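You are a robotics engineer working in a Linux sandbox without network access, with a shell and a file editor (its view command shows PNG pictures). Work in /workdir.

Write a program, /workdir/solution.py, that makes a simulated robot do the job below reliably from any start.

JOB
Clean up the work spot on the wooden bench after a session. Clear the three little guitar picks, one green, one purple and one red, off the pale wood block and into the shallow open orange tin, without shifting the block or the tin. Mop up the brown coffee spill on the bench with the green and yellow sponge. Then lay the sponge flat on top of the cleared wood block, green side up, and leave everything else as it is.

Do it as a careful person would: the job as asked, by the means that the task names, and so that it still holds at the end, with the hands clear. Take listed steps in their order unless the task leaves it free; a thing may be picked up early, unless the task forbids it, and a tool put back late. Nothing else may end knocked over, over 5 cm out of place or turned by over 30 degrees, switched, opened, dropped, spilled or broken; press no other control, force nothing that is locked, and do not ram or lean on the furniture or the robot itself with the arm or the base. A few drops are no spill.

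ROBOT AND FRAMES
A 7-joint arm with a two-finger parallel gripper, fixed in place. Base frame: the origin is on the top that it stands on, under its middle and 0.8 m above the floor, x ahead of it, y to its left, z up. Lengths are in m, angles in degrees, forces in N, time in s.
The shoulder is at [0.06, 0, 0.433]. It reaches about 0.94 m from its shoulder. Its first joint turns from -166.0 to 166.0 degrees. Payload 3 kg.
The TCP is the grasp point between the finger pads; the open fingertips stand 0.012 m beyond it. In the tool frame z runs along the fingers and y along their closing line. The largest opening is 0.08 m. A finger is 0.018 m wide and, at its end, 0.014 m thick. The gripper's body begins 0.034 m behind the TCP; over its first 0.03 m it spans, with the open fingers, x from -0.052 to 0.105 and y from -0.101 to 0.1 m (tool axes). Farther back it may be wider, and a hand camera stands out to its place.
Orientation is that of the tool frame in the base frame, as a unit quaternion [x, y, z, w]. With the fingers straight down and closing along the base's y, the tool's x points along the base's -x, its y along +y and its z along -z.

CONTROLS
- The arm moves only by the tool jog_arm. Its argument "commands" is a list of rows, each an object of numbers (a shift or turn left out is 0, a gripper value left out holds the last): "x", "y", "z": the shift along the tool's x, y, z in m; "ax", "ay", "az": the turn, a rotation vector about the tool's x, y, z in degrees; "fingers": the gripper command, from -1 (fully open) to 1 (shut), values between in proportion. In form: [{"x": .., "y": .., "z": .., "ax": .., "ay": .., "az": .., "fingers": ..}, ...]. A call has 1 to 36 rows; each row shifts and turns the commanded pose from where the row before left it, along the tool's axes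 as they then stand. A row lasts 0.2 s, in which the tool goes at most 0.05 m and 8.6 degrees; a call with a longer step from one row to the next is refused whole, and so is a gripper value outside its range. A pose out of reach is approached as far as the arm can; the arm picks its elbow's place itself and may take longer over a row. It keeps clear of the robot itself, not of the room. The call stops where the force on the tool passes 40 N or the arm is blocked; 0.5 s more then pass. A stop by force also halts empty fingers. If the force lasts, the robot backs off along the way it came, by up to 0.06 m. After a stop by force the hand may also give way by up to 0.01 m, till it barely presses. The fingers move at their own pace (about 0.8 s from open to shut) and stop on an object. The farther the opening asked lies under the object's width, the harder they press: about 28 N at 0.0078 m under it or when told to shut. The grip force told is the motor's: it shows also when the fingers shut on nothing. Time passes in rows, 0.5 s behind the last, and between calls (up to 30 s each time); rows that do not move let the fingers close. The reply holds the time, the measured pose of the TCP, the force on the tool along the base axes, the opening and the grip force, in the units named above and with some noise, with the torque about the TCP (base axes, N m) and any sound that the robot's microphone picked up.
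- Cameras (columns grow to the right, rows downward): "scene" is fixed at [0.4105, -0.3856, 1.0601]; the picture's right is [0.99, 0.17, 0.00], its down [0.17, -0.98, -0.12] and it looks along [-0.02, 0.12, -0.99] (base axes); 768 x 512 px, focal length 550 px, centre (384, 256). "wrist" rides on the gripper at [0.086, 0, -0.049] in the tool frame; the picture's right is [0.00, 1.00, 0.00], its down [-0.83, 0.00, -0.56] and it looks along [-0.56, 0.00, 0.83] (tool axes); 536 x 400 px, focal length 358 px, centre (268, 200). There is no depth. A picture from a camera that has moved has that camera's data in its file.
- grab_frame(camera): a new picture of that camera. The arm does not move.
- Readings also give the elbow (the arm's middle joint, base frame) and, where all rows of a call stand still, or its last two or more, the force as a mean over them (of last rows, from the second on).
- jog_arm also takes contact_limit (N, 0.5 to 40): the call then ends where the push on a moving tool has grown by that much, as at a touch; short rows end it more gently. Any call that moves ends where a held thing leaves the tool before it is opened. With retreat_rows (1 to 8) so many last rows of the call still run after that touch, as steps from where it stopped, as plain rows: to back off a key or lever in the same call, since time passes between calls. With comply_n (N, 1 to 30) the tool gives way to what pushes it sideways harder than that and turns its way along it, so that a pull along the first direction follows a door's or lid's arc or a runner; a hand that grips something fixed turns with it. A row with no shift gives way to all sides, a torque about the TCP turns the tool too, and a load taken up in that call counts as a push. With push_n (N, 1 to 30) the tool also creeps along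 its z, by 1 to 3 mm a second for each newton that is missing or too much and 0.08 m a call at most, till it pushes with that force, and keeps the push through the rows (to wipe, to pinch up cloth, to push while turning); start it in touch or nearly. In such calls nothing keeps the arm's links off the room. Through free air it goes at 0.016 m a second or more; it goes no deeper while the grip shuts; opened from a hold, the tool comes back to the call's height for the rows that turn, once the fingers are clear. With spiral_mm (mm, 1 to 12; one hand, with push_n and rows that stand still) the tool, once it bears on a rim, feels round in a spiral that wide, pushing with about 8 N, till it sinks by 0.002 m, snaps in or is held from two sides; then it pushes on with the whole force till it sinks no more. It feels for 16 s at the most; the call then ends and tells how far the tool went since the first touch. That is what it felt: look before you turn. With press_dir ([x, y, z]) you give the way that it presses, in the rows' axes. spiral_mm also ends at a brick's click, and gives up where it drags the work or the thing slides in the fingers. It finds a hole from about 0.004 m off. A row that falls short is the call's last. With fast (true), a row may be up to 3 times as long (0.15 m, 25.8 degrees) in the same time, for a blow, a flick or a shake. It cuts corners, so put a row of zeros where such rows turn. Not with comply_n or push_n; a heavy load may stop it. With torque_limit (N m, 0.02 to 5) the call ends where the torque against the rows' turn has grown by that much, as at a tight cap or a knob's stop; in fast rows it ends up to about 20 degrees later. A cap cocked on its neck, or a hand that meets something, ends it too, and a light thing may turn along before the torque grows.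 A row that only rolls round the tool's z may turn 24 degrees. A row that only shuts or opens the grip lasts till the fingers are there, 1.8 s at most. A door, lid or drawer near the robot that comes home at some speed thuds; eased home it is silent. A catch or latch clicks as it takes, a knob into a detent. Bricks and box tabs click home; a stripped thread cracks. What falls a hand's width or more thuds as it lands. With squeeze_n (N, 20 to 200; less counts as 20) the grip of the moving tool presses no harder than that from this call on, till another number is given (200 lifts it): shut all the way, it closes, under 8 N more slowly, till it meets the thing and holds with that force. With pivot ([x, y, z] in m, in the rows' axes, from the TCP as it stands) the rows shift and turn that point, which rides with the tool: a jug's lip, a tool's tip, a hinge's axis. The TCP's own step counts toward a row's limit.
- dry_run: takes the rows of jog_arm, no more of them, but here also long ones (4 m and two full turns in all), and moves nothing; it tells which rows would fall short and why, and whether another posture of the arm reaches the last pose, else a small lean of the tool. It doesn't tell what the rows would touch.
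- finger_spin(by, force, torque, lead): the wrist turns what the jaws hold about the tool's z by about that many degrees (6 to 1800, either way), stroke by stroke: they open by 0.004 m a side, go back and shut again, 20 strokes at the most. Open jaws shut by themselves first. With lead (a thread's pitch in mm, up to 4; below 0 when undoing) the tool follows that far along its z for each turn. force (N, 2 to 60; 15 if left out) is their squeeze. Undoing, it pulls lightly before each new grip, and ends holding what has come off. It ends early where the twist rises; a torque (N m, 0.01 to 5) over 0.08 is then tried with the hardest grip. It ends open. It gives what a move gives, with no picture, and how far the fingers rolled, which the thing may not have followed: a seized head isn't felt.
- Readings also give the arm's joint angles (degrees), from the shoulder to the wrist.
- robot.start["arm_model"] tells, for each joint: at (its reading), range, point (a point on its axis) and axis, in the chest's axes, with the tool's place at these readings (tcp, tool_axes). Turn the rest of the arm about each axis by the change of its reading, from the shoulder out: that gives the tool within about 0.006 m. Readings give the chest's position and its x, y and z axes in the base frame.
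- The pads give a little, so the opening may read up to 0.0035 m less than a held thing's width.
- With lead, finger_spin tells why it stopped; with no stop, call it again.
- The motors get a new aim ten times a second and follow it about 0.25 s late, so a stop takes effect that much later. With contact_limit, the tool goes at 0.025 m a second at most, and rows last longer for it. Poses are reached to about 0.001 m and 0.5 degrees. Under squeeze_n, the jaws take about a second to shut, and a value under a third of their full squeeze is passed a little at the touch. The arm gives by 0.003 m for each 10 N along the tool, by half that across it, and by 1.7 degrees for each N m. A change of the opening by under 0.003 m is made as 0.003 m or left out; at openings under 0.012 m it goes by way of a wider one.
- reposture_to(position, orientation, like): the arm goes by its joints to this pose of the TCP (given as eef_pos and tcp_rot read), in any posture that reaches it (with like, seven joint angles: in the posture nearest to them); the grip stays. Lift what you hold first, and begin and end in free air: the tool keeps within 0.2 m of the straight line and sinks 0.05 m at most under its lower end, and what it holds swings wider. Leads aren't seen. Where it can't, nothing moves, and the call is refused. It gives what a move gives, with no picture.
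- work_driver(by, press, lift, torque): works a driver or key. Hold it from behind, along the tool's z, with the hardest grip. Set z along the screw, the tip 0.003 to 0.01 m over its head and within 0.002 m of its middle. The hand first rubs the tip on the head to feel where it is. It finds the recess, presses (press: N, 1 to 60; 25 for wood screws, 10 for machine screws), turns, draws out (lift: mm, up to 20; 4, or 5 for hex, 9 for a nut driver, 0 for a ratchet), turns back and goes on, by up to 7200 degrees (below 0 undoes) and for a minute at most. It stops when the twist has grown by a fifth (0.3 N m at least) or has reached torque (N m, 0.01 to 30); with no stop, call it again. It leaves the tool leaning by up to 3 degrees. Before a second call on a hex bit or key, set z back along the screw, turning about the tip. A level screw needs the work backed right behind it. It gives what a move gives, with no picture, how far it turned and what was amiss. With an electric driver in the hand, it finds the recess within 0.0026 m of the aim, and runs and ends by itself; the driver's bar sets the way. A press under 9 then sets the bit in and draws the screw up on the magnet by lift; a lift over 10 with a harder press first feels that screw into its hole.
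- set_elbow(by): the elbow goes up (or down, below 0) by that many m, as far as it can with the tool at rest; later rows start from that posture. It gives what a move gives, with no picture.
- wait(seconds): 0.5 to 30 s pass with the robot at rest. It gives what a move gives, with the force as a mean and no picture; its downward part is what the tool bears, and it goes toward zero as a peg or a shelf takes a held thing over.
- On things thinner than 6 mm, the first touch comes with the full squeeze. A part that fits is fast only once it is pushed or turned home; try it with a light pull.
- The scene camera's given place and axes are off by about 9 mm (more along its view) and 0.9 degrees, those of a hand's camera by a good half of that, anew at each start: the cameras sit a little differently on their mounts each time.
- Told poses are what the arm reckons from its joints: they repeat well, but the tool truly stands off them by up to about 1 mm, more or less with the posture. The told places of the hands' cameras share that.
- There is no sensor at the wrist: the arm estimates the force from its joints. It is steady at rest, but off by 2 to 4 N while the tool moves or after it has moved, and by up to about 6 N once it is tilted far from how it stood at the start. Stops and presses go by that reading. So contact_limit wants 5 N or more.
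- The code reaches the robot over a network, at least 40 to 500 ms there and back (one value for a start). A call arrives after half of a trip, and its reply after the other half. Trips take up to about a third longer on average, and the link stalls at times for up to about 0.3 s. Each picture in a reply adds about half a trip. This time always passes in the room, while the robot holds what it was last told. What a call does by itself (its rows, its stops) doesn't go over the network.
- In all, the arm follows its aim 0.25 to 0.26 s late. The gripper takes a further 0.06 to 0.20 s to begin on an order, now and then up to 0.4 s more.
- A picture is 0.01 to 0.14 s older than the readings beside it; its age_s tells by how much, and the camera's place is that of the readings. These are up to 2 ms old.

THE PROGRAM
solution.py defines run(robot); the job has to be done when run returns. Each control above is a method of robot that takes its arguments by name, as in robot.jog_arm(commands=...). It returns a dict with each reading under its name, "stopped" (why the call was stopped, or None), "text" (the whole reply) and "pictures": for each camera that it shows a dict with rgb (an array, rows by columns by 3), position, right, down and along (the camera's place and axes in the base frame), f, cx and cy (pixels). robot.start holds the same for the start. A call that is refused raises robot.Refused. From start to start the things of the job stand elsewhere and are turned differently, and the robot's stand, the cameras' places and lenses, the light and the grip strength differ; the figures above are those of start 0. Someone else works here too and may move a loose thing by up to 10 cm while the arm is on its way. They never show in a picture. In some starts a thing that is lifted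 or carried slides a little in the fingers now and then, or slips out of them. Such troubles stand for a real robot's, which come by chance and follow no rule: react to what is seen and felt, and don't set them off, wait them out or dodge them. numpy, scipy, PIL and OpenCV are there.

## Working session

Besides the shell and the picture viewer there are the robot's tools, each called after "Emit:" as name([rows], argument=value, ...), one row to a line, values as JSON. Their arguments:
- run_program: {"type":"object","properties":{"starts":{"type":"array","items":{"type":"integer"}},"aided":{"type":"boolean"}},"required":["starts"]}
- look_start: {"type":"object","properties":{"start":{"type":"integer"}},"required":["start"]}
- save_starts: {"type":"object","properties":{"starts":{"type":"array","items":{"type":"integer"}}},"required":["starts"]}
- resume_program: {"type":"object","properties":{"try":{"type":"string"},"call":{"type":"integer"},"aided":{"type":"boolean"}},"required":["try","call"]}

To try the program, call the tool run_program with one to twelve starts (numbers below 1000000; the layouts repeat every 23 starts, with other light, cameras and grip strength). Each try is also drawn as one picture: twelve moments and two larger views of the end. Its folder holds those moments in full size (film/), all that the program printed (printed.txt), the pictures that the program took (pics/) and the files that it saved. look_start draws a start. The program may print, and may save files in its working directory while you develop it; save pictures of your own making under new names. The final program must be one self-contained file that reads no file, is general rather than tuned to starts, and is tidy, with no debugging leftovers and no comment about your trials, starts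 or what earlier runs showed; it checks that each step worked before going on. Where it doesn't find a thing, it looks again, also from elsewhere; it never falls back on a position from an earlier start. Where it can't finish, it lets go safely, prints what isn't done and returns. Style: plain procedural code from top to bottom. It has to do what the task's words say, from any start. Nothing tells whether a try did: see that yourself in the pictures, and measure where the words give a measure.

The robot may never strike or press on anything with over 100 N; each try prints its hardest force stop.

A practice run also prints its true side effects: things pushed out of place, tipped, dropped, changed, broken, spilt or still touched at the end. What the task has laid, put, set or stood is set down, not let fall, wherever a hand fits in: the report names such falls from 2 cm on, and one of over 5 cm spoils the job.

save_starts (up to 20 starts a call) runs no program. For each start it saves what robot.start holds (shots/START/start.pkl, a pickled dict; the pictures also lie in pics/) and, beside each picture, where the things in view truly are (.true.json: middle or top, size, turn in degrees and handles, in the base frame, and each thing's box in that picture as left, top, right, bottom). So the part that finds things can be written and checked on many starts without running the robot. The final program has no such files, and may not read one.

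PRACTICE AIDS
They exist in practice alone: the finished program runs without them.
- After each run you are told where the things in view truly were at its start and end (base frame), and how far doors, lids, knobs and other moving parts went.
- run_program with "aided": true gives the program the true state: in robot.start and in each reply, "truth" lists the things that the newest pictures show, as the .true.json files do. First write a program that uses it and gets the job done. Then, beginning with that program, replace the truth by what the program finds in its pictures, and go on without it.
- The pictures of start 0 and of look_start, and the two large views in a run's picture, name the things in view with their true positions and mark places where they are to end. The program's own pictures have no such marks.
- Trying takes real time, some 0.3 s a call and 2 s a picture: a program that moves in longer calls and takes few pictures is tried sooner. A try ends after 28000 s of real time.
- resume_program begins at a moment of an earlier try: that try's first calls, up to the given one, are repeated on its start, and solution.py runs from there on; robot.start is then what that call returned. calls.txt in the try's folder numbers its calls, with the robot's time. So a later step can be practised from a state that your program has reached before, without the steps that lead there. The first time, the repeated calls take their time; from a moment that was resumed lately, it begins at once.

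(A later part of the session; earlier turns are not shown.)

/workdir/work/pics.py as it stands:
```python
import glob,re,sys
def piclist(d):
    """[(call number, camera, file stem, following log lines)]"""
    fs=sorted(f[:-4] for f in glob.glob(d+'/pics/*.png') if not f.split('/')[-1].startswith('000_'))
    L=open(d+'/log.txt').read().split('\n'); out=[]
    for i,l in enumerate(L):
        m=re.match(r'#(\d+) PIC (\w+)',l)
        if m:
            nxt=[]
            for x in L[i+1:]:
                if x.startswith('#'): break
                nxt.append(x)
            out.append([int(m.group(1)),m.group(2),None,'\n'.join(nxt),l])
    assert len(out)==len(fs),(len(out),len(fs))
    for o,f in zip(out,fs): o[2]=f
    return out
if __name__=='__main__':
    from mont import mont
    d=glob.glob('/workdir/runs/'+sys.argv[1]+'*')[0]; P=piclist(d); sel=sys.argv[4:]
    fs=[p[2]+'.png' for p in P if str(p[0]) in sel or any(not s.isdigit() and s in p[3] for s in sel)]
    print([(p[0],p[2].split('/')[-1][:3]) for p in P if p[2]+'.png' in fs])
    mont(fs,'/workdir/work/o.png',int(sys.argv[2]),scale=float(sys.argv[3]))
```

View /workdir/work/o.png

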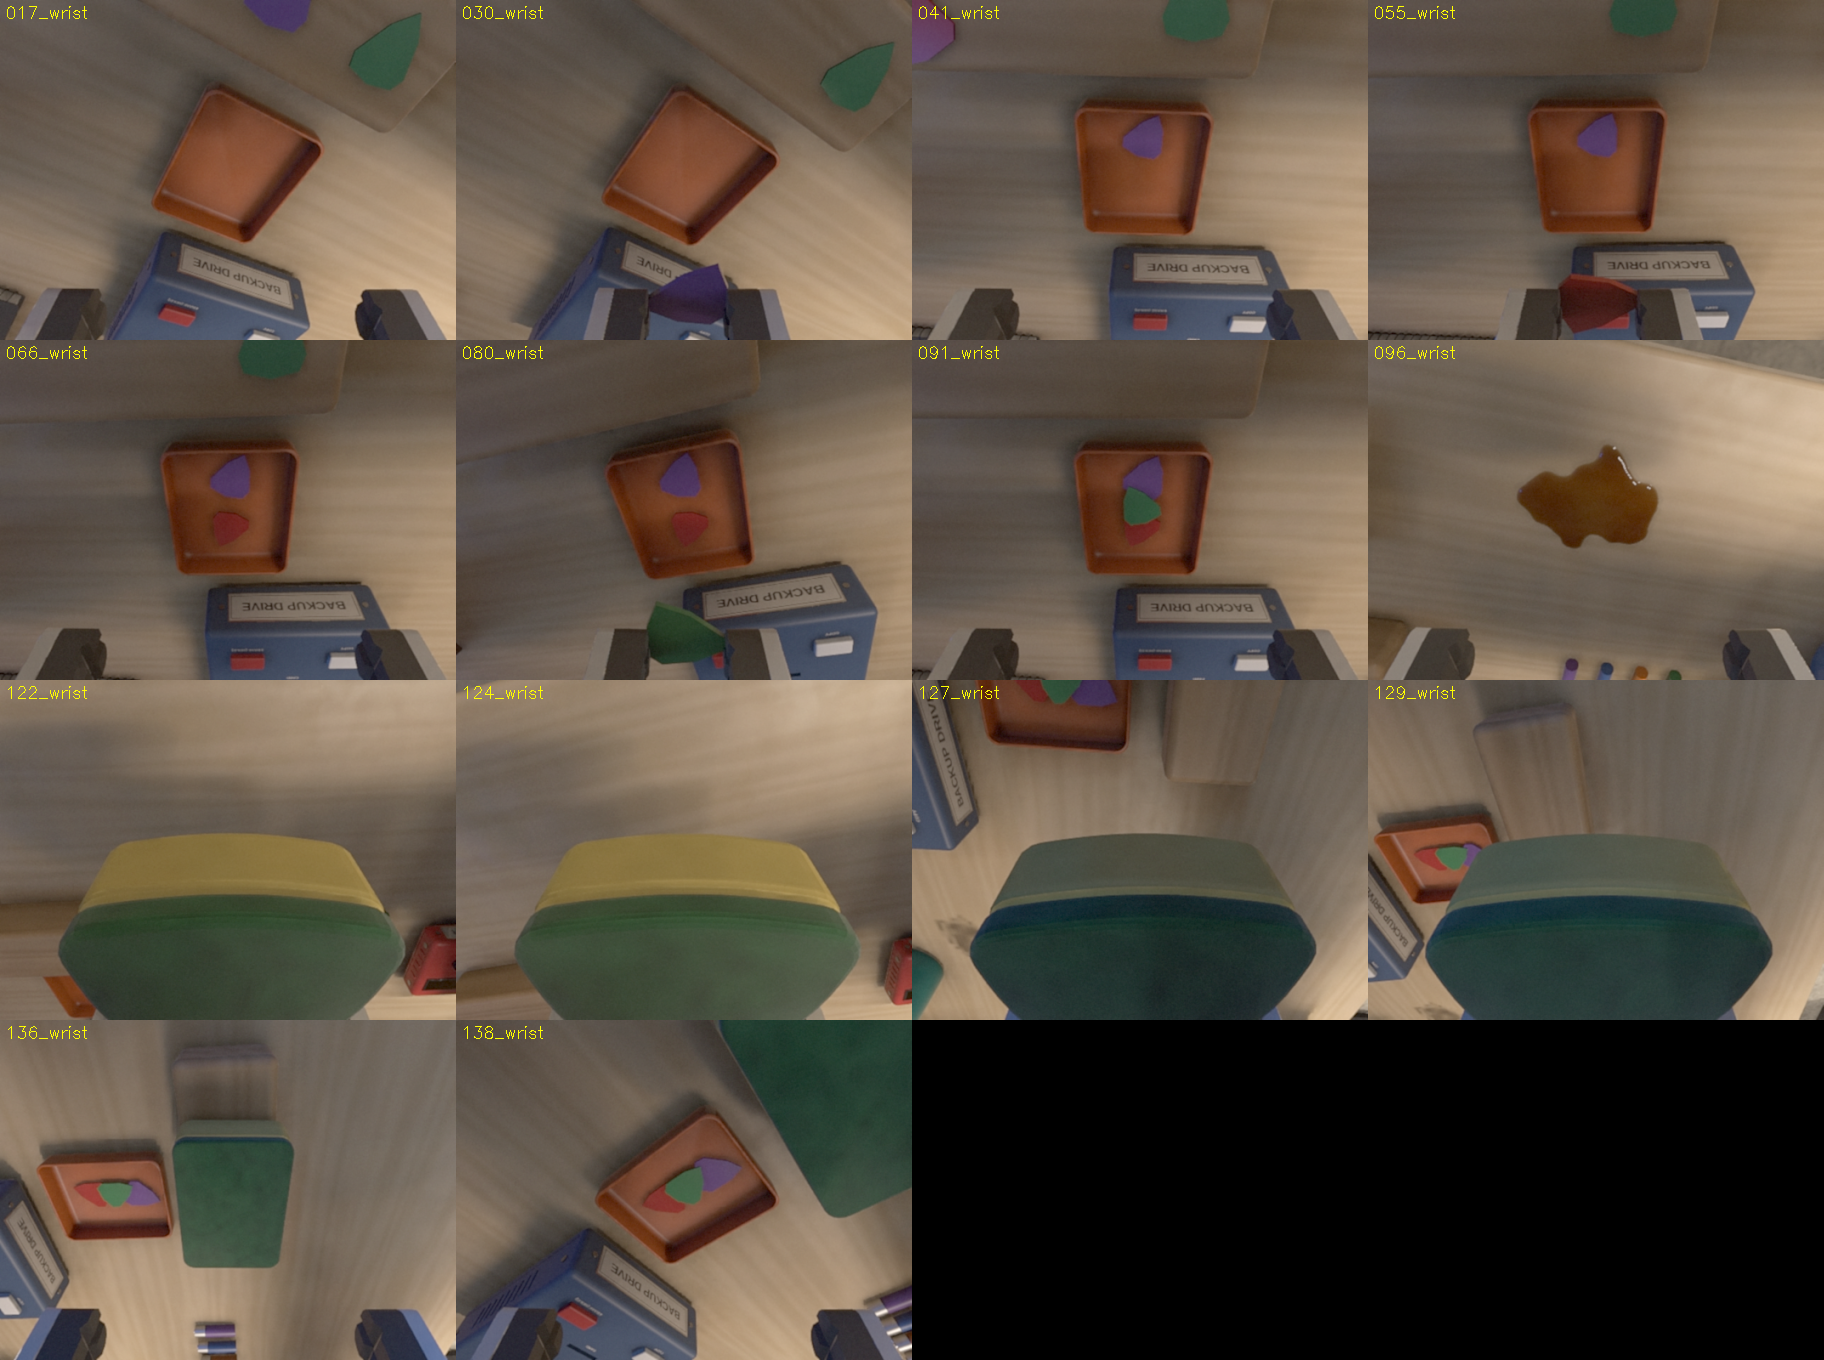

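Emit:
run_program(starts=[22,10,0,18,5,12], aided=true)

```text
start 22: the program ran to its end; ended at 185 s after 121 calls; force stops 0; side effects: sponge tipped; picture: runs/012_start22/film.png
truly, at the start (base frame, m): guitar pick middle [0.58, 0.104, 0.046], turned -29.0 degrees; orange pick tin middle [0.622, -0.031, 0.01], turned 43.0 degrees; guitar pick middle [0.6, 0.089, 0.046], turned 0.0 degrees; guitar pick middle [0.643, 0.078, 0.046], turned 128.0 degrees; sponge middle [0.92, 0.054, 0.016]; wood block middle [0.6, 0.091, 0.023], turned 0.0 degrees; rechargeable cell middle [0.363, 0.122, 0.006], turned 0.0 degrees; rechargeable cell middle [0.327, 0.122, 0.006], turned 0.0 degrees
truly, at the end (base frame, m): guitar pick middle [0.641, -0.053, 0.005], turned -34.0 degrees; orange pick tin middle [0.622, -0.031, 0.01], turned 43.0 degrees; guitar pick middle [0.603, -0.015, 0.006], turned 20.0 degrees; guitar pick middle [0.623, -0.022, 0.005], turned 125.0 degrees; sponge middle [0.855, 0.008, 0.033]; wood block middle [0.6, 0.091, 0.023], turned 0.0 degrees; cell tester test key middle [0.178, 0.145, 0.031], slid to -0.0 (shut 0.0, open 0.002); cell charger refresh key middle [0.21, 0.366, 0.033], slid to -0.0 (shut 0.0, open 0.002); cell tester middle [0.16, 0.161, 0.014], turned 0.0 degrees; rechargeable cell middle [0.255, 0.122, 0.006], turned 0.0 degrees; rechargeable cell middle [0.291, 0.122, 0.006], turned 0.0 degrees; rechargeable cell middle [0.327, 0.122, 0.006], turned 0.0 degrees; rechargeable cell middle [0.363, 0.122, 0.006], turned 0.0 degrees; cell charger middle [0.17, 0.41, 0.015], turned 0.0 degrees; mug middle [0.39, 0.45, 0.048], turned 40.0 degrees; gold plug of the brown lead middle [0.04, 0.344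, 0.008], turned 180.0 degrees
truly, parts that move: backup drive copy key slides from 0 (shut) to 2 (open) mm: -0 at the start, -0 to -0 on the way, -0 at the end; backup drive erase key slides from 0 (shut) to 2 (open) mm: -0 at the start, -0 to -0 on the way, -0 at the end; metronome tempo weight slides from 0 (shut) to 75 (open) mm: 40 at the start, 40 to 40 on the way, 40 at the end; cell tester test key slides from 0 (shut) to 2 (open) mm: -0 at the start, -0 to -0 on the way, -0 at the end; metronome release switch turns from -7 (shut) to 7 (open) degrees: -7 at the start, -7 to -7 on the way, -7 at the end; metronome pendulum turns from -32 (shut) to 32 (open) degrees: -0 at the start, -0 to -0 on the way, -0 at the end; cell charger refresh key slides from 0 (shut) to 2 (open) mm: -0 at the start, -0 to -0 on the way, -0 at the end
Stopped, as the sponge wasn't found. Not done: mopping up the spill; laying the sponge on the block; the last check.
t 185.2 cpu 25

start 10: the program ran to its end; ended at 213 s after 144 calls; force stops 0; side effects: sponge tipped; picture: runs/012_start10/film.png
truly, at the start (base frame, m): guitar pick middle [0.375, 0.12, 0.046], turned -135.0 degrees; orange pick tin middle [0.402, 0.304, 0.01], turned -50.0 degrees; guitar pick middle [0.34, 0.085, 0.046], turned -135.0 degrees; guitar pick middle [0.314, 0.08, 0.046], turned 167.0 degrees; sponge middle [0.222, 0.197, 0.016]; wood block middle [0.341, 0.084, 0.023], turned -135.0 degrees
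truly, at the end (base frame, m): guitar pick middle [0.405, 0.313, 0.005], turned -119.0 degrees; orange pick tin middle [0.402, 0.304, 0.01], turned -50.0 degrees; guitar pick middle [0.381, 0.29, 0.005], turned -73.0 degrees; guitar pick middle [0.406, 0.295, 0.006], turned -162.0 degrees; sponge middle [0.274, 0.213, 0.033]; wood block middle [0.34, 0.082, 0.022], turned -135.0 degrees
truly, parts that move: backup drive copy key slides from 0 (shut) to 2 (open) mm: -0 at the start, -0 to -0 on the way, -0 at the end; backup drive erase key slides from 0 (shut) to 2 (open) mm: -0 at the start, -0 to -0 on the way, -0 at the end; metronome tempo weight slides from 0 (shut) to 75 (open) mm: 40 at the start, 40 to 40 on the way, 40 at the end; metronome release switch turns from -7 (shut) to 7 (open) degrees: -7 at the start, -7 to -7 on the way, -7 at the end; metronome pendulum turns from -32 (shut) to 32 (open) degrees: -0 at the start, -0 to -0 on the way, -0 at the end; cell tester test key slides from 0 (shut) to 2 (open) mm: -0 at the start, -0 to -0 on the way, -0 at the end
Stopped, as the sponge wasn't found. Not done: mopping up the spill; laying the sponge on the block; the last check.
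t 212.8 cpu 27

start 0: the program ran to its end; ended at 204 s after 125 calls; force stops 0; side effects: none; picture: runs/012_start0/film.png
truly, at the start (base frame, m): guitar pick middle [0.433, -0.195, 0.046], turned -140.0 degrees; orange pick tin middle [0.309, -0.17, 0.01], turned 140.0 degrees; guitar pick middle [0.463, -0.244, 0.046], turned -45.0 degrees; guitar pick middle [0.499, -0.279, 0.046], turned -45.0 degrees; sponge middle [0.66, -0.528, 0.016]; wood block middle [0.465, -0.242, 0.023], turned -45.0 degrees
truly, at the end (base frame, m): guitar pick middle [0.29, -0.188, 0.005], turned 162.0 degrees; orange pick tin middle [0.309, -0.17, 0.01], turned 140.0 degrees; guitar pick middle [0.311, -0.167, 0.005], turned -17.0 degrees; guitar pick middle [0.306, -0.182, 0.006], turned -38.0 degrees; sponge middle [0.463, -0.239, 0.061]; wood block middle [0.468, -0.243, 0.023], turned -45.0 degrees; rechargeable cell middle [0.319, -0.053, 0.006], turned -45.0 degrees; rechargeable cell middle [0.293, -0.028, 0.006], turned -45.0 degrees; rechargeable cell middle [0.268, -0.002, 0.006], turned -45.0 degrees; rechargeable cell middle [0.242, 0.023, 0.006], turned -45.0 degrees; backup drive copy key middle [0.599, -0.129, 0.053], slid to -0.0 (shut 0.0, open 0.002); cell tester test key middle [0.204, 0.094, 0.031], slid to -0.0 (shut 0.0, open 0.002); backup drive erase key middle [0.648, -0.179, 0.053], slid to -0.0 (shut 0.0, open 0.002); cell tester middle [0.203, 0.118, 0.014], turned -45.0 degrees; egg shaker middle [0.613, -0.362, 0.02], turned -15.0 degrees; backup drive middle [0.665, -0.113, 0.025], turned -45.0 degrees
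truly, parts that move: backup drive copy key slides from 0 (shut) to 2 (open) mm: -0 at the start, -0 to -0 on the way, -0 at the end; backup drive erase key slides from 0 (shut) to 2 (open) mm: -0 at the start, -0 to -0 on the way, -0 at the end; metronome tempo weight slides from 0 (shut) to 75 (open) mm: 40 at the start, 40 to 40 on the way, 40 at the end; metronome release switch turns from -7 (shut) to 7 (open) degrees: -7 at the start, -7 to -7 on the way, -7 at the end; metronome pendulum turns from -32 (shut) to 32 (open) degrees: -0 at the start, -0 to -0 on the way, -0 at the end; cell charger refresh key slides from 0 (shut) to 2 (open) mm: -0 at the start, -0 to -0 on the way, -0 at the end; metronome winding key turns from 0 (shut) to 360 (open) degrees: 0 at the start, 0 to 0 on the way, 0 at the end; cell tester test key slides from 0 (shut) to 2 (open) mm: -0 at the start, -0 to -0 on the way, -0 at the end
Done: the picks are in the tin, the spill is mopped up and the sponge lies on the block.
t 204.3 cpu 27

start 18: the program ran to its end; ended at 239 s after 125 calls; force stops 0; side effects: none; picture: runs/012_start18/film.png
truly, at the start (base frame, m): guitar pick middle [0.353, 0.143, 0.046], turned -140.0 degrees; orange pick tin middle [0.108, 0.269, 0.01], turned 39.0 degrees; guitar pick middle [0.382, 0.128, 0.046], turned 0.0 degrees; guitar pick middle [0.408, 0.127, 0.046], turned -109.0 degrees; sponge middle [0.61, 0.037, 0.016]; wood block middle [0.382, 0.13, 0.023], turned 0.0 degrees; backup drive copy key middle [0.365, 0.332, 0.053], slid to -0.0 (shut 0.0, open 0.002); mug middle [0.14, 0.45, 0.048], turned 40.0 degrees; backup drive middle [0.4, 0.39, 0.025], turned 0.0 degrees; backup drive erase key middle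 [0.435, 0.332, 0.053], slid to -0.0 (shut 0.0, open 0.002); backup drive plug middle [0.47, 0.629, 0.15], turned 0.0 degrees; backup drive cord middle [0.442, 0.573, 0.034]; rechargeable cell middle [0.145, 0.161, 0.006], turned 0.0 degrees; cell charger refresh key middle [-0.04, 0.366, 0.033], slid to -0.0 (shut 0.0, open 0.002); cell charger middle [-0.08, 0.41, 0.015], turned 0.0 degrees; cell tester middle [-0.058, 0.2, 0.014], turned 0.0 degrees
truly, at the end (base frame, m): guitar pick middle [0.095, 0.275, 0.006], turned -28.0 degrees; orange pick tin middle [0.108, 0.269, 0.01], turned 38.0 degrees; guitar pick middle [0.546, 0.068, 0.001], turned 38.0 degrees; guitar pick middle [0.102, 0.271, 0.005], turned 15.0 degrees; sponge middle [0.61, 0.037, 0.016]; wood block middle [0.381, 0.13, 0.023], turned 0.0 degrees; egg shaker middle [0.572, 0.15, 0.02], turned 30.0 degrees; metronome tempo weight middle [0.662, 0.255, 0.14], slid to 0.04 (shut 0.0, open 0.075); metronome release switch middle [0.662, 0.229, 0.036], turned to -7.0 degrees (shut -7.0, open 7.0); metronome pendulum middle [0.662, 0.26, 0.047], turned to 0.2 degrees (shut -32.0, open 32.0); metronome middle [0.662, 0.293, 0.11], turned 0.0 degrees; backup drive erase key middle [0.435, 0.332, 0.053], slid to -0.0 (shut 0.0, open 0.002); metronome winding key middle [0.735, 0.312, 0.04], turned to -0.0 degrees (shut 0.0, open 360.0); backup drive copy key middle [0.365, 0.332, 0.053], slid to -0.0 (shut 0.0, open 0.002); backup drive middle [0.4, 0.39, 0.025], turned 0.0 degrees
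truly, parts that move: backup drive copy key slides from 0 (shut) to 2 (open) mm: -0 at the start, -0 to -0 on the way, -0 at the end; backup drive erase key slides from 0 (shut) to 2 (open) mm: -0 at the start, -0 to -0 on the way, -0 at the end; cell charger refresh key slides from 0 (shut) to 2 (open) mm: -0 at the start, -0 to -0 on the way, -0 at the end; metronome tempo weight slides from 0 (shut) to 75 (open) mm: 40 at the start, 40 to 40 on the way, 40 at the end; metronome release switch turns from -7 (shut) to 7 (open) degrees: -7 at the start, -7 to -7 on the way, -7 at the end; metronome pendulum turns from -32 (shut) to 32 (open) degrees: -0 at the start, -0 to 0.8 on the way, 0.2 at the end; metronome winding key turns from 0 (shut) to 360 (open) degrees: 0 at the start, 0 to 0 on the way, -0 at the end; cell tester test key slides from 0 (shut) to 2 (open) mm: -0 at the start, -0 to -0 on the way, -0 at the end
Stopped, as the hand can't get into the tin. Not done: putting the picks into the tin; mopping up the spill; laying the sponge on the block; the last check.
t 238.9 cpu 35

start 5: the program ran to its end; ended at 324 s after 146 calls; force stops 0; side effects: none; picture: runs/012_start5/film.png
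truly, at the start (base frame, m): guitar pick middle [0.297, 0.495, 0.046], turned -21.0 degrees; orange pick tin middle [0.21, 0.18, 0.01], turned -149.0 degrees; guitar pick middle [0.326, 0.507, 0.046], turned 45.0 degrees; guitar pick middle [0.361, 0.543, 0.046], turned 45.0 degrees; sponge middle [0.413, 0.39, 0.016]; wood block middle [0.325, 0.508, 0.023], turned 45.0 degrees; rechargeable cell middle [0.135, 0.362, 0.006], turned 45.0 degrees; rechargeable cell middle [0.11, 0.337, 0.006], turned 45.0 degrees; backup drive middle [0.113, 0.665, 0.025], turned 45.0 degrees; rechargeable cell middle [0.084, 0.311, 0.006], turned 45.0 degrees; egg shaker middle [0.445, 0.657, 0.02], turned 75.0 degrees; rechargeable cell middle [0.059, 0.286, 0.006], turned 45.0 degrees; cell tester test key middle [-0.012, 0.248, 0.031], slid to -0.0 (shut 0.0, open 0.002); metronome release switch middle [0.452, 0.777, 0.036], turned to -7.0 degrees (shut -7.0, open 7.0); metronome pendulum middle [0.431, 0.798, 0.047], turned to -0.0 degrees (shut -32.0, open 32.0); metronome middle [0.408, 0.821, 0.11], turned 45.0 degrees
truly, at the end (base frame, m): guitar pick middle [0.22, 0.177, 0.006], turned -52.0 degrees; orange pick tin middle [0.21, 0.18, 0.01], turned -149.0 degrees; guitar pick middle [0.214, 0.174, 0.008], turned 68.0 degrees; sponge middle [0.39, 0.364, 0.016]; wood block middle [0.325, 0.508, 0.022], turned 45.0 degrees; egg shaker middle [0.445, 0.657, 0.02], turned 75.0 degrees; backup drive copy key middle [0.129, 0.599, 0.053], slid to -0.0 (shut 0.0, open 0.002); backup drive erase key middle [0.179, 0.648, 0.053], slid to -0.0 (shut 0.0, open 0.002); backup drive middle [0.113, 0.665, 0.025], turned 45.0 degrees; metronome release switch middle [0.452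, 0.777, 0.036], turned to -7.0 degrees (shut -7.0, open 7.0); metronome pendulum middle [0.431, 0.798, 0.047], turned to -0.0 degrees (shut -32.0, open 32.0)
truly, parts that move: cell tester test key slides from 0 (shut) to 2 (open) mm: -0 at the start, -0 to -0 on the way, -0 at the end; metronome release switch turns from -7 (shut) to 7 (open) degrees: -7 at the start, -7 to -7 on the way, -7 at the end; metronome pendulum turns from -32 (shut) to 32 (open) degrees: -0 at the start, -0 to -0 on the way, -0 at the end; backup drive erase key slides from 0 (shut) to 2 (open) mm: -0 at the start, -0 to -0 on the way, -0 at the end; backup drive copy key slides from 0 (shut) to 2 (open) mm: -0 at the start, -0 to -0 on the way, -0 at the end
Stopped, as a stain is left. Not done: mopping up the spill; laying the sponge on the block; the last check.
t 323.6 cpu 28

start 12: the program ran to its end; ended at 140 s after 81 calls; force stops 1, the hardest at 52 N; side effects: none; picture: runs/012_start12/film.png
truly, at the start (base frame, m): guitar pick middle [0.217, -0.374, 0.046], turned 43.0 degrees; orange pick tin middle [0.399, -0.45, 0.01], turned 128.0 degrees; guitar pick middle [0.177, -0.358, 0.046], turned 135.0 degrees; guitar pick middle [0.135, -0.334, 0.046], turned -52.0 degrees; sponge middle [0.244, -0.127, 0.016]; wood block middle [0.175, -0.359, 0.023], turned 135.0 degrees; backup drive middle [-0.099, -0.453, 0.025], turned 135.0 degrees; egg shaker middle [0.027, -0.239, 0.02], turned 165.0 degrees; mug middle [0.042, -0.679, 0.048], turned 175.0 degrees; rechargeable cell middle [0.321, -0.548, 0.006], turned 135.0 degrees; backup drive cord middle [-0.258, -0.552, 0.034]; rechargeable cell middle [0.347, -0.574, 0.006], turned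 135.0 degrees
truly, at the end (base frame, m): guitar pick middle [0.4, -0.435, 0.006], turned 60.0 degrees; orange pick tin middle [0.399, -0.45, 0.01], turned 128.0 degrees; guitar pick middle [0.381, -0.459, 0.005], turned 151.0 degrees; guitar pick middle [0.412, -0.442, 0.005], turned -29.0 degrees; sponge middle [0.244, -0.127, 0.016]; wood block middle [0.175, -0.36, 0.023], turned 135.0 degrees; metronome tempo weight middle [-0.111, -0.249, 0.14], slid to 0.04 (shut 0.0, open 0.075); metronome middle [-0.138, -0.276, 0.11], turned 135.0 degrees; metronome pendulum middle [-0.115, -0.253, 0.047], turned to 0.2 degrees (shut -32.0, open 32.0); metronome release switch middle [-0.093, -0.232, 0.036], turned to -7.0 degrees (shut -7.0, open 7.0); backup drive erase key middle [-0.083, -0.387, 0.053], slid to -0.0 (shut 0.0, open 0.002); egg shaker middle [0.027, -0.239, 0.02], turned 165.0 degrees; backup drive copy key middle [-0.033, -0.436, 0.053], slid to -0.0 (shut 0.0, open 0.002); backup drive middle [-0.099, -0.453, 0.025], turned 135.0 degrees; notebook middle [-0.371, -0.357, 0.007], turned -141.0 degrees; backup drive cord middle [-0.258, -0.552, 0.034]
truly, parts that move: cell tester test key slides from 0 (shut) to 2 (open) mm: -0 at the start, -0 to -0 on the way, -0 at the end; backup drive copy key slides from 0 (shut) to 2 (open) mm: -0 at the start, -0 to -0 on the way, -0 at the end; metronome release switch turns from -7 (shut) to 7 (open) degrees: -7 at the start, -7 to -7 on the way, -7 at the end; metronome tempo weight slides from 0 (shut) to 75 (open) mm: 40 at the start, 40 to 40 on the way, 40 at the end; backup drive erase key slides from 0 (shut) to 2 (open) mm: -0 at the start, -0 to -0 on the way, -0 at the end; metronome pendulum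 turns from -32 (shut) to 32 (open) degrees: -0 at the start, -0 to 0.3 on the way, 0.2 at the end; metronome winding key turns from 0 (shut) to 360 (open) degrees: 0 at the start, 0 to 0 on the way, -0 at the end
Stopped, as the arm was stopped on its way. Not done: putting the picks into the tin; mopping up the spill; laying the sponge on the block; the last check.
t 139.4 cpu 17
```

```bash
cd /workdir; cat > work/lg.sh <<'EOF'
#!/bin/bash
# lg.sh run from to : compact log between call numbers
f=$(ls -d /workdir/runs/$1* | head -1)/log.txt
awk -v a=$2 -v b=$3 '/^#/{n=substr($1,2)+0} n>=a&&n<=b' $f | sed -e 's/ PIC \(wrist\|scene\).*/ PIC \1/' -e "s/\['mean force.*\]//" -e 's/stopped in row \([0-9]*\): the force on the tool changed.*ask/TOUCH\1/' -e 's/; the commanded pose.\{0,20\}//' -e 's/, /,/g' -e 's/jog_ //' -e 's/misfit/mf/g' -e 's/cut:False,//g' -e 's/ *([0-9.]*s)//' | cut -c1-${4:-200}
EOF
chmod +x work/lg.sh; grep -n -A14 '>> drag' runs/012_start22/log.txt | head -3 | cut -c1-150;  work/lg.sh 012_start22 76 95; echo; grep -A14 '>> drag' runs/012_start0/log.txt | sed -e 's/ PIC \(wrist\|scene\).*/ PIC \1/' | cut -c1-170; grep -A12 '>> drag' runs/012_start10/log.txt | sed -e 's/ PIC \(wrist\|scene\).*/ PIC \1/' | cut -c1-170
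```

```text
155:>> drag_sponge
156-  = plan_drag  -> [[0.8997,0.047,0.0393,0.0,35.0],[0.7842,0.0146,0.0393,0.0,35.0]] (1.2s)
157-#81 jog_ 1  t121.0 [0.8519, 0.024, 0.1311] y258 p-0 F [1.2, -1.5, -0.1] op 0.0118 g 0.0 q [-5, 74, 15, 44, -15, 63, -72]   ['mean force: [1.22, -1
#76 6  t110.2 [0.5102,-0.0656,0.1289] y-51 p-0 F [0.2,-1.3,0.2] op 0.0802 g 0.0 q [-36,26,22,142,-34,17,-113]   
#77 PIC wrist
  = see_spill  -> {xy:[0.4964,-0.0473],yaw:35.84,length:0.08202,z:0}
  = plan_wipe [arr(314,2),0] -> [arr(13,5),0.01066]
  = plan_wipe [arr(314,2),15] -> [arr(13,5),0.1018]
  = plan_wipe [arr(314,2),25] -> [arr(13,5),0.1018]
  = plan_wipe [arr(314,2),-12] -> [arr(13,5),0.01066]
>> take_sponge
#78 1  t115.1 [0.5103,-0.0654,0.1289] y-51 p-0 F [0.3,-1.0,-0.1] op 0.0802 g 0.0 q [-36,26,22,142,-34,17,-113]   
#79 11  t118.2 [0.8516,0.0242,0.1309] y258 p-0 F [1.3,-1.1,-0.2] op 0.0802 g 0.1 q [-5,74,15,44,-15,63,-72]   
#80 PIC wrist
  = see_sponge  -> {xy:[0.9204,0.0529],yaw:147.6,z:0,mf:0.8124}
  = grasp {0:0.01066,15:1.352,25:2.185,-12:1.011} [[0.9204,0.0529,0.024,147.5891,0.0],inf]
>> drag_sponge
  = plan_drag  -> [[0.8997,0.047,0.0393,0.0,35.0],[0.7842,0.0146,0.0393,0.0,35.0]]
#81 1  t121.0 [0.8519,0.024,0.1311] y258 p-0 F [1.2,-1.5,-0.1] op 0.0118 g 0.0 q [-5,74,15,44,-15,63,-72]   
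#82 18  t125.4 [0.8995,0.0462,0.0844] y-0 p35 F [1.4,-1.1,-1.1] op 0.0118 g 0.2 q [-7,78,14,57,-42,13,-150]   
#83 1  t126.4 [0.8995,0.0468,0.0575] y-0 p35 F [0.3,-1.8,0.5] op 0.0118 g 0.0 q [-6,84,14,51,-41,13,-152]   
#84 8  cont t128.6 [0.9014,0.047,0.0401] y0 p35 F [-0.5,-1.2,4.8] op 0.0118 g 0.1 q [-6,89,16,45,-40,14,-155]   
#85 16  t132.6 [0.783,0.0159,0.0372] y0 p35 F [0.8,-2.3,0.4] op 0.0118 g 0.1 q [7,68,-15,88,-46,-15,-126]   
#86 2  t133.8 [0.7829,0.0152,0.0765] y0 p35 F [0.7,0.0,1.3] op 0.0118 g 0.1 q [4,61,-12,93,-50,-13,-126]   
#87 1  t135.1 [0.7828,0.0153,0.0764] y0 p35 F [0.1,-0.5,0.5] op 0.0802 g 0.1 q [4,61,-12,93,-50,-13,-126]   
  = drag_sponge  -> None
#88 8  t137.4 [0.8272,0.0082,0.1294] y-29 p-0 F [1.3,-2.5,-0.6] op 0.0802 g 0.1 q [-13,67,22,61,-24,56,-141]   
#89 PIC wrist
  = see_sponge  -> None
#90 5  t139.6 [0.8582,-0.0441,0.241] y-43 p0 F [-1.7,-1.9,1.5] op 0.0802 g 0.1 q [-12,67,20,42,-20,73,-134]   
#91 PIC wrist
  = see_sponge  -> None
#92 PIC scene
  = see_sponge  -> None
#93 15  t143.8 [0.3698,-0.0174,0.2769] y-43 p0 F [1.3,-1.6,0.8] op 0.0802 g 0.1 q [-24,-28,27,171,21,36,-154]   
#94 29  t150.3 [0.1286,-0.3054,0.281] y103 p0 F [0.8,-0.8,0.4] op 0.0802 g 0.1 q [-105,-30,34,170,26,39,-18]   
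#95 PIC scene
  = see_sponge  -> None

>> drag_sponge
  = plan_drag  -> [[0.644,-0.5208,0.0393,255.0,15.0],[0.5995,-0.498,0.0393,255.0,15.0]] (1.2s)
#75 jog_ 1  t111.1 [0.6371, -0.5413, 0.1291] y229 p-0 F [0.5, 0.0, -0.8] op 0.0116 g 0.0 q [-48, 74, 12, 45, -12, 62, -88]   ['mean force: [0.54, 0.03, -0.93]']
#76 jog_ 6  t113.0 [0.6442, -0.521, 0.0845] y255 p15 F [0.8, 0.6, -1.5] op 0.0116 g 0.1 q [-43, 71, 6, 58, -26, 47, -99]   
#77 jog_ 1  t114.0 [0.6439, -0.52, 0.057] y255 p15 F [-0.6, 0.4, -0.1] op 0.0116 g 0.1 q [-43, 75, 6, 55, -26, 46, -99]   
#78 jog_ 8  cont t116.3 [0.645, -0.522, 0.0432] y255 p15 F [-0.3, 1.5, 2.7] op 0.0116 g 0.1 q [-42, 78, 5, 52, -26, 46, -99] stopped in row 8: the force on the tool chang
#79 jog_ 7  t118.3 [0.5988, -0.4971, 0.0433] y255 p15 F [1.1, 1.4, 4.1] op 0.0119 g 0.3 q [-44, 66, 3, 76, -29, 35, -94]   
#80 jog_ 2  t119.3 [0.5986, -0.4973, 0.0803] y255 p15 F [-1.0, 0.9, -1.7] op 0.0116 g 0.1 q [-44, 61, 4, 79, -29, 37, -95]   
#81 jog_ 1  t120.6 [0.5988, -0.4975, 0.0805] y255 p15 F [-0.1, 0.8, -0.6] op 0.0799 g 0.0 q [-44, 61, 4, 79, -29, 37, -95]   ['mean force: [-0.18, 0.75, -0.63]']
  = drag_sponge  -> None (1.3s)
#82 jog_ 4  t122.1 [0.6089, -0.5306, 0.1297] y256 p-0 F [0.2, -0.3, -0.8] op 0.0799 g 0.0 q [-53, 64, 15, 63, -16, 55, -113]   
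#83 PIC wrist
  = see_sponge  -> {xy:[0.648,-0.525],yaw:39.44,z:0,cut:False,misfit:1.199} (0.0s)
  = grasp {0:0.1788,15:1.429,25:2.319,-12:1.179} [[0.648,-0.525,0.024,39.441,0.0],inf]
>> drag_sponge
  = plan_drag  -> [[0.6325,-0.517,0.0393,255.0,0.0],[0.5881,-0.494,0.0393,255.0,0.0]] (0.9s)
#84 jog_ 1  t124.6 [0.6084, -0.5311, 0.1304] y255 p0 F [0.7, -0.2, -0.5] op 0.0116 g 0.1 q [-53, 64, 15, 64, -16, 54, -112]   ['mean force: [0.51, -0.14, -0.49]']
#85 jog_ 3  t125.8 [0.6328, -0.517, 0.0845] y255 p-0 F [-0.1, 0.2, -0.2] op 0.0116 g 0.1 q [-50, 73, 14, 54, -16, 55, -111]   
#86 jog_ 1  t126.7 [0.6327, -0.5172, 0.0566] y255 p-0 F [-1.0, 0.4, -0.4] op 0.0116 g 0.1 q [-49, 78, 14, 50, -16, 54, -111]   
#87 jog_ 8  cont t129.1 [0.6332, -0.518, 0.0432] y255 p0 F [-0.1, 0.2, 3.7] op 0.0116 g 0.1 q [-49, 80, 13, 46, -16, 55, -112] stopped in row 8: the force on the tool cha
#88 jog_ 7  t131.1 [0.5882, -0.4932, 0.043] y254 p-0 F [2.0, -0.4, 1.9] op 0.0119 g 0.9 q [-53, 67, 13, 74, -18, 41, -109]   
#89 jog_ 2  t132.2 [0.5877, -0.4924, 0.0815] y254 p0 F [-0.7, -0.7, -0.3] op 0.0116 g 0.0 q [-53, 62, 13, 77, -17, 44, -109]   
#90 jog_ 1  t133.5 [0.5878, -0.4923, 0.0815] y254 p-0 F [-0.7, -0.7, -0.3] op 0.0799 g 0.1 q [-53, 62, 13, 77, -17, 44, -109]   ['mean force: [-0.69, -0.67, -0.33]']
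  = drag_sponge  -> None (1.0s)
#91 jog_ 5  t135.2 [0.6044, -0.5281, 0.1301] y-87 p-0 F [0.4, 0.4, -1.0] op 0.0799 g 0.1 q [-55, 64, 17, 65, -19, 54, -128]   
#92 PIC wrist
  = see_sponge  -> {xy:[0.604,-0.5017],yaw:38.08,z:0,cut:False,misfit:1.998} (0.0s)
  = grasp {0:0.1788,15:1.429,25:2.319,-12:1.179} [[0.604,-0.5017,0.024,218.0797,0.0],0.4582]
#93 jog_ 8  t137.8 [0.605, -0.5015, 0.0937] y218 p-0 F [0.7, -0.8, 0.5] op 0.0799 g 0.2 q [-48, 62, 8, 72, -9, 46, -76]   
>> drag_sponge
  = plan_drag  -> [[0.2477,0.1946,0.0393,345.0,0.0],[0.3177,0.193,0.0393,345.0,0.0]] (1.0s)
#82 jog_ 1  t127.4 [0.2715, 0.2101, 0.1298] y-25 p0 F [-0.6, -1.2, 0.5] op 0.0122 g 0.1 q [48, 12, 4, 170, 25, -2, -128]   ['mean force: [-0.54, -1.17, 0.47]']
#83 jog_ 4  t128.9 [0.2481, 0.195, 0.0844] y-15 p0 F [-0.9, 0.4, -0.9] op 0.0122 g 0.1 q [40, 26, 10, 170, 17, -16, -132]   
#84 jog_ 1  t129.7 [0.2476, 0.1948, 0.0569] y-15 p-0 F [-0.3, -0.8, -0.1] op 0.0122 g 0.0 q [36, 34, 13, 167, 20, -22, -136]   
#85 jog_ 8  cont t131.9 [0.2482, 0.1945, 0.0426] y-15 p-0 F [-1.4, -0.8, 1.4] op 0.0122 g 0.0 q [36, 38, 13, 165, 19, -24, -136] stopped in row 8: the force on the tool c
#86 jog_ 9  t134.3 [0.318, 0.1923, 0.0421] y-15 p0 F [0.0, 0.3, 1.9] op 0.0122 g 0.1 q [34, 36, 6, 159, 15, -15, -141]   
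#87 jog_ 2  t135.3 [0.3171, 0.1918, 0.0821] y-15 p0 F [-0.1, 0.8, -0.9] op 0.0122 g 0.0 q [35, 26, 5, 163, 15, -9, -140]   
#88 jog_ 1  t136.7 [0.3172, 0.192, 0.0818] y-15 p0 F [-0.3, 0.8, -0.9] op 0.0799 g 0.0 q [36, 26, 5, 163, 15, -9, -140]   ['mean force: [-0.26, 0.84, -0.83]']
  = drag_sponge  -> None (1.1s)
#89 jog_ 3  t138.0 [0.3197, 0.1883, 0.1303] y-12 p0 F [-1.3, -0.7, -1.0] op 0.0799 g 0.0 q [41, 13, -1, 167, 14, 0, -142]   
#90 PIC wrist
  = see_sponge  -> {xy:[0.2327,0.2194],yaw:109,z:0,cut:False,misfit:0.4756} (0.0s)
--
>> drag_sponge
  = plan_drag  -> [[0.2509,0.2141,0.0393,0.0,0.0],[0.3177,0.1931,0.0393,0.0,0.0]] (0.8s)
#93 jog_ 1  t142.0 [0.2706, 0.2218, 0.1498] y3 p0 F [0.7, -2.0, -0.4] op 0.0116 g 0.0 q [49, 7, 0, 171, 7, 2, -142]   ['mean force: [0.76, -1.91, -0.4]']
#94 jog_ 3  t143.2 [0.2505, 0.2137, 0.084] y0 p-0 F [0.7, -1.4, 1.5] op 0.0116 g 0.0 q [44, 25, 6, 168, 11, -13, -141]   
#95 jog_ 1  t144.0 [0.2517, 0.2144, 0.0577] y-0 p0 F [-0.7, 0.4, -3.2] op 0.0116 g 0.0 q [45, 33, 6, 165, 11, -18, -140]   
#96 jog_ 8  cont t146.0 [0.2508, 0.2142, 0.0442] y0 p-0 F [-0.9, -2.5, 0.2] op 0.0116 g 0.1 q [44, 36, 6, 164, 9, -20, -140] stopped in row 7: the force on the tool chang
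#97 jog_ 9  t148.4 [0.3172, 0.1925, 0.0433] y0 p0 F [2.0, -0.2, -1.2] op 0.0116 g 0.0 q [36, 36, 1, 159, 2, -15, -145]   
#98 jog_ 2  t149.4 [0.3169, 0.1923, 0.0837] y0 p0 F [0.1, 0.7, 0.3] op 0.0116 g 0.2 q [38, 25, 0, 163, 2, -9, -145]   
#99 jog_ 1  t151.2 [0.317, 0.1923, 0.0835] y0 p0 F [-0.1, 0.5, 0.2] op 0.0796 g 0.2 q [38, 26, 0, 163, 2, -9, -145]   ['mean force: [-0.1, 0.54, 0.21]']
  = drag_sponge  -> None (0.9s)
#100 jog_ 3  t152.5 [0.3245, 0.2006, 0.13] y3 p0 F [-0.2, -1.4, -0.8] op 0.0796 g 0.0 q [37, 14, 0, 165, 0, 1, -145]   
#101 PIC wrist
  = see_sponge  -> {xy:[0.2365,0.2232],yaw:87.09,z:0,cut:True,misfit:0.5763} (0.0s)
--
>> drag_sponge
  = plan_drag  -> [[0.2517,0.2179,0.0393,15.0,0.0],[0.3167,0.1919,0.0393,15.0,0.0]] (1.1s)
#104 jog_ 1  t157.1 [0.2732, 0.2349, 0.15] y17 p-0 F [1.3, -0.4, -1.2] op 0.0119 g 0.1 q [43, 8, 3, 169, -6, 4, -145]   ['mean force: [1.34, -0.51, -1.12]']
#105 jog_ 3  t158.3 [0.2517, 0.2182, 0.0851] y15 p-0 F [1.9, -1.2, -0.3] op 0.0119 g 0.0 q [51, 25, -4, 168, -9, -13, -140]   
#106 jog_ 1  t159.1 [0.2517, 0.2175, 0.0568] y15 p-0 F [-0.8, 0.6, -0.8] op 0.0119 g 0.3 q [49, 33, -1, 165, -2, -17, -145]   
#107 jog_ 8  cont t161.2 [0.2522, 0.2175, 0.0439] y15 p-0 F [-0.1, -0.9, 1.4] op 0.0119 g 0.1 q [50, 36, -2, 163, -3, -19, -144] stopped in row 7: the force on the tool c
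#108 jog_ 9  t163.6 [0.317, 0.1923, 0.0432] y15 p0 F [-2.3, -0.8, -0.4] op 0.0119 g 0.0 q [39, 36, -5, 159, -11, -15, -149]   
#109 jog_ 2  t164.6 [0.3162, 0.1918, 0.0835] y15 p0 F [0.5, 0.7, 1.5] op 0.0119 g 0.1 q [38, 26, -5, 163, -12, -10, -149]   
#110 jog_ 1  t165.9 [0.3163, 0.1919, 0.0834] y15 p0 F [0.5, 0.6, 1.4] op 0.0799 g 0.0 q [38, 26, -4, 163, -12, -10, -149]   ['mean force: [0.59, 0.61, 1.56]']
  = drag_sponge  -> None (1.1s)
#111 jog_ 3  t167.2 [0.3261, 0.2062, 0.1296] y17 p-0 F [-0.2, -0.7, 0.9] op 0.0799 g 0.0 q [33, 14, 1, 164, -14, 2, -149]   
#112 PIC wrist
  = see_sponge  -> None (0.1s)
```

```bash
cd /workdir
work/lg.sh 012_start12 60 90 170; echo; grep -n -E 'pinch|take_pick|plan_rel|contents' runs/012_start18/log.txt | cut -c1-110 | head -70
```

```text
#60 12  cont t108.0 [0.213,-0.3709,0.0574] y111 p-0 F [-0.1,-0.2,-0.6] op 0.0312 g 0.0 q [-68,34,0,148,-2,-2,3] TOUCH10  
#61 1  t109.2 [0.2131,-0.371,0.0572] y111 p-0 F [-0.7,-1.4,-0.1] op 0.0234 g 15.1 q [-68,34,0,148,-2,-2,3]   
#62 2  t110.4 [0.2126,-0.3707,0.0871] y111 p-0 F [1.3,0.3,-1.7] op 0.0234 g 15.1 q [-68,27,0,151,-2,1,3]   
  = take_pick  -> True
>> put_pick
#63 7  t112.7 [0.3831,-0.4284,0.1296] y126 p0 F [0.6,0.7,-0.5] op 0.0234 g 14.9 q [-57,30,4,128,-4,22,4]   
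#64 PIC wrist
  = see_tin  -> {xy:[0.3982,-0.4493],yaw:37.81,z:0,mf:1.347}
  = see_tin_contents  -> [2,arr(185,2)]
  = plan_release  -> [0.3952,-0.4339,0.0183,127.8086,0.0]
#65 3  t115.0 [0.3949,-0.4345,0.0787] y128 p0 F [-1.2,-0.9,0.2] op 0.0234 g 15.2 q [-55,39,2,123,-5,18,4]   
#66 1  t116.0 [0.3945,-0.4334,0.0435] y128 p0 F [0.5,-0.2,0.1] op 0.0234 g 14.9 q [-56,45,2,120,-8,15,5]   
#67 6  cont t118.0 [0.3954,-0.4338,0.0183] y128 p-0 F [0.4,-0.2,0.0] op 0.0234 g 15.1 q [-56,49,2,118,-8,13,5]   
#68 1  t119.1 [0.3954,-0.4338,0.0182] y127 p-0 F [-0.1,-0.7,-1.1] op 0.0324 g 0.2 q [-56,49,2,118,-7,13,6]   
#69 1  t120.2 [0.3951,-0.434,0.0428] y127 p-0 F [0.0,-2.0,-1.3] op 0.0324 g 0.1 q [-56,45,3,120,-7,15,5]   
#70 2  t121.4 [0.3954,-0.4335,0.0785] y127 p-0 F [-0.4,-0.5,-0.8] op 0.0324 g 0.0 q [-56,39,3,123,-6,18,5]   
#71 1  t123.0 [0.3955,-0.4336,0.0783] y127 p-0 F [-0.4,-0.7,-0.5] op 0.0797 g 0.0 q [-56,39,3,123,-6,18,5]   
#72 3  t124.5 [0.3823,-0.4296,0.1301] y127 p-0 F [1.8,-0.7,0.4] op 0.0797 g 0.1 q [-58,30,4,128,-5,22,3]   
#73 PIC wrist
  = see_tin  -> {xy:[0.3986,-0.4491],yaw:37.73,z:0,mf:1.418}
  = see_tin_contents  -> [2,arr(301,2)]
  = put_pick  -> None
#74 8  t127.4 [0.1683,-0.3358,0.1663] y108 p-0 F [1.1,0.2,-1.5] op 0.0797 g 0.0 q [-67,7,-4,164,0,9,0]   
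#75 PIC wrist
  = loose_picks  -> []
>> search_picks
#76 4  t130.0 [0.2404,-0.3199,0.2393] y119 p0 F [-1.1,-0.2,-1.8] op 0.0797 g 0.1 q [-64,-8,3,162,1,26,0]   
#77 PIC wrist
  = loose_picks  -> [{yaw:204.7,z:0,mf:1.247,colour:red,xy:[0.4236,-0.7614]},{yaw:196.3,z:0,mf:1.427,colour:red,xy:[0.4748,-0.7255]},{yaw:197.7,z:0,mf:1.466,colour:green,
#78 PIC scene
  = loose_picks  -> [{yaw:21.89,z:0,mf:1.19,colour:red,xy:[-0.2387,-0.3004]},{yaw:236.3,z:0,mf:1.279,colour:purple,xy:[0.123,0.0674]}]
#79 23  t137.5 [-0.1527,-0.2534,0.1855] y-30 p0 F [0.4,0.2,-0.3] op 0.0797 g 0.2 q [-116,-1,-14,168,0,13,80] stopped in row 23: the force on the tool passed its limit at 
>> let_go
#80 1  t138.4 [-0.1524,-0.2534,0.1855] y-30 p0 F [0.6,0.2,-0.1] op 0.0797 g 0.1 q [-116,-1,-14,168,0,13,80]   
#81 1  t139.4 [-0.1519,-0.254,0.1994] y-30 p0 F [0.4,-0.4,-0.6] op 0.0797 g 0.1 q [-116,-4,-14,168,-2,16,82]   
  = let_go  -> None

31:  = see_tin_contents  -> [1,arr(119, 2)] (0.0s)
35:>> take_pick
36:  = pinch red [[0.4132,0.1259,0.0573,318.657,0.0],0.02439,0.2344] skew 23
37:  = pinch green [[0.3561,0.1387,0.0573,333.4597,0.0],0.02439,0.2899] skew 23
38:  = pinch purple [[0.3823,0.1283,0.0573,358.9519,0.0],0.03,2.465] skew 89
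39:  = pinch red [[0.4132,0.1259,0.0573,318.657,0.0],0.02439,0.2344] skew 23
43:  = pinch red [[0.4135,0.1258,0.0573,319.143,0.0],0.02439,0.1707] skew 23
49:  = take_pick  -> True (0.8s)
54:  = see_tin_contents  -> [1,arr(115, 2)] (0.0s)
55:  = plan_release  -> [0.0993,0.2794,0.0205,443.6615,-12.0] (0.3s)
66:  = see_tin_contents  -> [2,arr(270, 2)] (0.0s)
71:>> take_pick
72:  = pinch purple [[0.3816,0.1285,0.0573,358.499,0.0],0.02996,2.316] skew 87
73:  = pinch green [[0.3559,0.1388,0.0573,332.9948,0.0],0.02439,0.4102] skew 23
74:  = pinch green [[0.3559,0.1388,0.0573,332.9948,0.0],0.02439,0.4102] skew 23
78:  = pinch green [[0.3556,0.1387,0.0573,333.3954,0.0],0.02439,0.1774] skew 23
84:  = take_pick  -> True (1.1s)
89:  = see_tin_contents  -> [1,arr(145, 2)] (0.0s)
90:  = plan_release  -> [0.0995,0.2793,0.0205,443.4265,-12.0] (0.2s)
101:  = see_tin_contents  -> [2,arr(296, 2)] (0.0s)
120:>> take_pick
121:  = pinch purple [[0.5416,0.074,0.0123,296.5928,0.0],0.02552,2.467] skew 11
122:  = pinch purple [[0.5416,0.074,0.0123,296.5928,0.0],0.02552,2.467] skew 11
126:  = take_pick  -> False (0.5s)
147:>> take_pick
148:  = pinch purple [[0.543,0.0734,0.0123,330.0927,0.0],0.02439,0.9752] skew 23
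149:  = pinch purple [[0.543,0.0734,0.0123,330.0927,0.0],0.02439,0.9752] skew 23
153:  = pinch purple [[0.5435,0.0735,0.0123,348.9442,0.0],0.02509,2.393] skew 27
157:  = pinch purple [[0.5441,0.0729,0.0123,329.984,0.0],0.02439,0.771] skew 23
161:  = pinch purple [[0.5434,0.0736,0.0123,349.1578,0.0],0.02509,2.39] skew 27
165:  = take_pick  -> False (2.6s)
180:>> take_pick
181:  = pinch purple [[0.5441,0.0732,0.0123,329.416,0.0],0.02439,0.2734] skew 23
182:  = pinch purple [[0.5441,0.0732,0.0123,329.416,0.0],0.02439,0.2734] skew 23
186:  = pinch purple [[0.5436,0.0736,0.0123,348.6393,0.0],0.02509,2.394] skew 27
190:  = pinch purple [[0.5445,0.073,0.0123,329.7829,0.0],0.02439,0.2493] skew 23
194:  = pinch purple [[0.5433,0.0735,0.0123,349.0645,0.0],0.02509,2.401] skew 27
198:  = take_pick  -> False (2.7s)
216:>> take_pick
217:  = pinch purple [[0.5439,0.0723,0.0123,331.0236,0.0],0.02439,0.4809] skew 23
218:  = pinch purple [[0.5439,0.0723,0.0123,331.0236,0.0],0.02439,0.4809] skew 23
222:  = pinch purple [[0.5439,0.0723,0.0123,330.6186,0.0],0.02439,0.5273] skew 23
228:  = take_pick  -> True (0.7s)
233:  = see_tin_contents  -> [2,arr(283, 2)] (0.0s)
```

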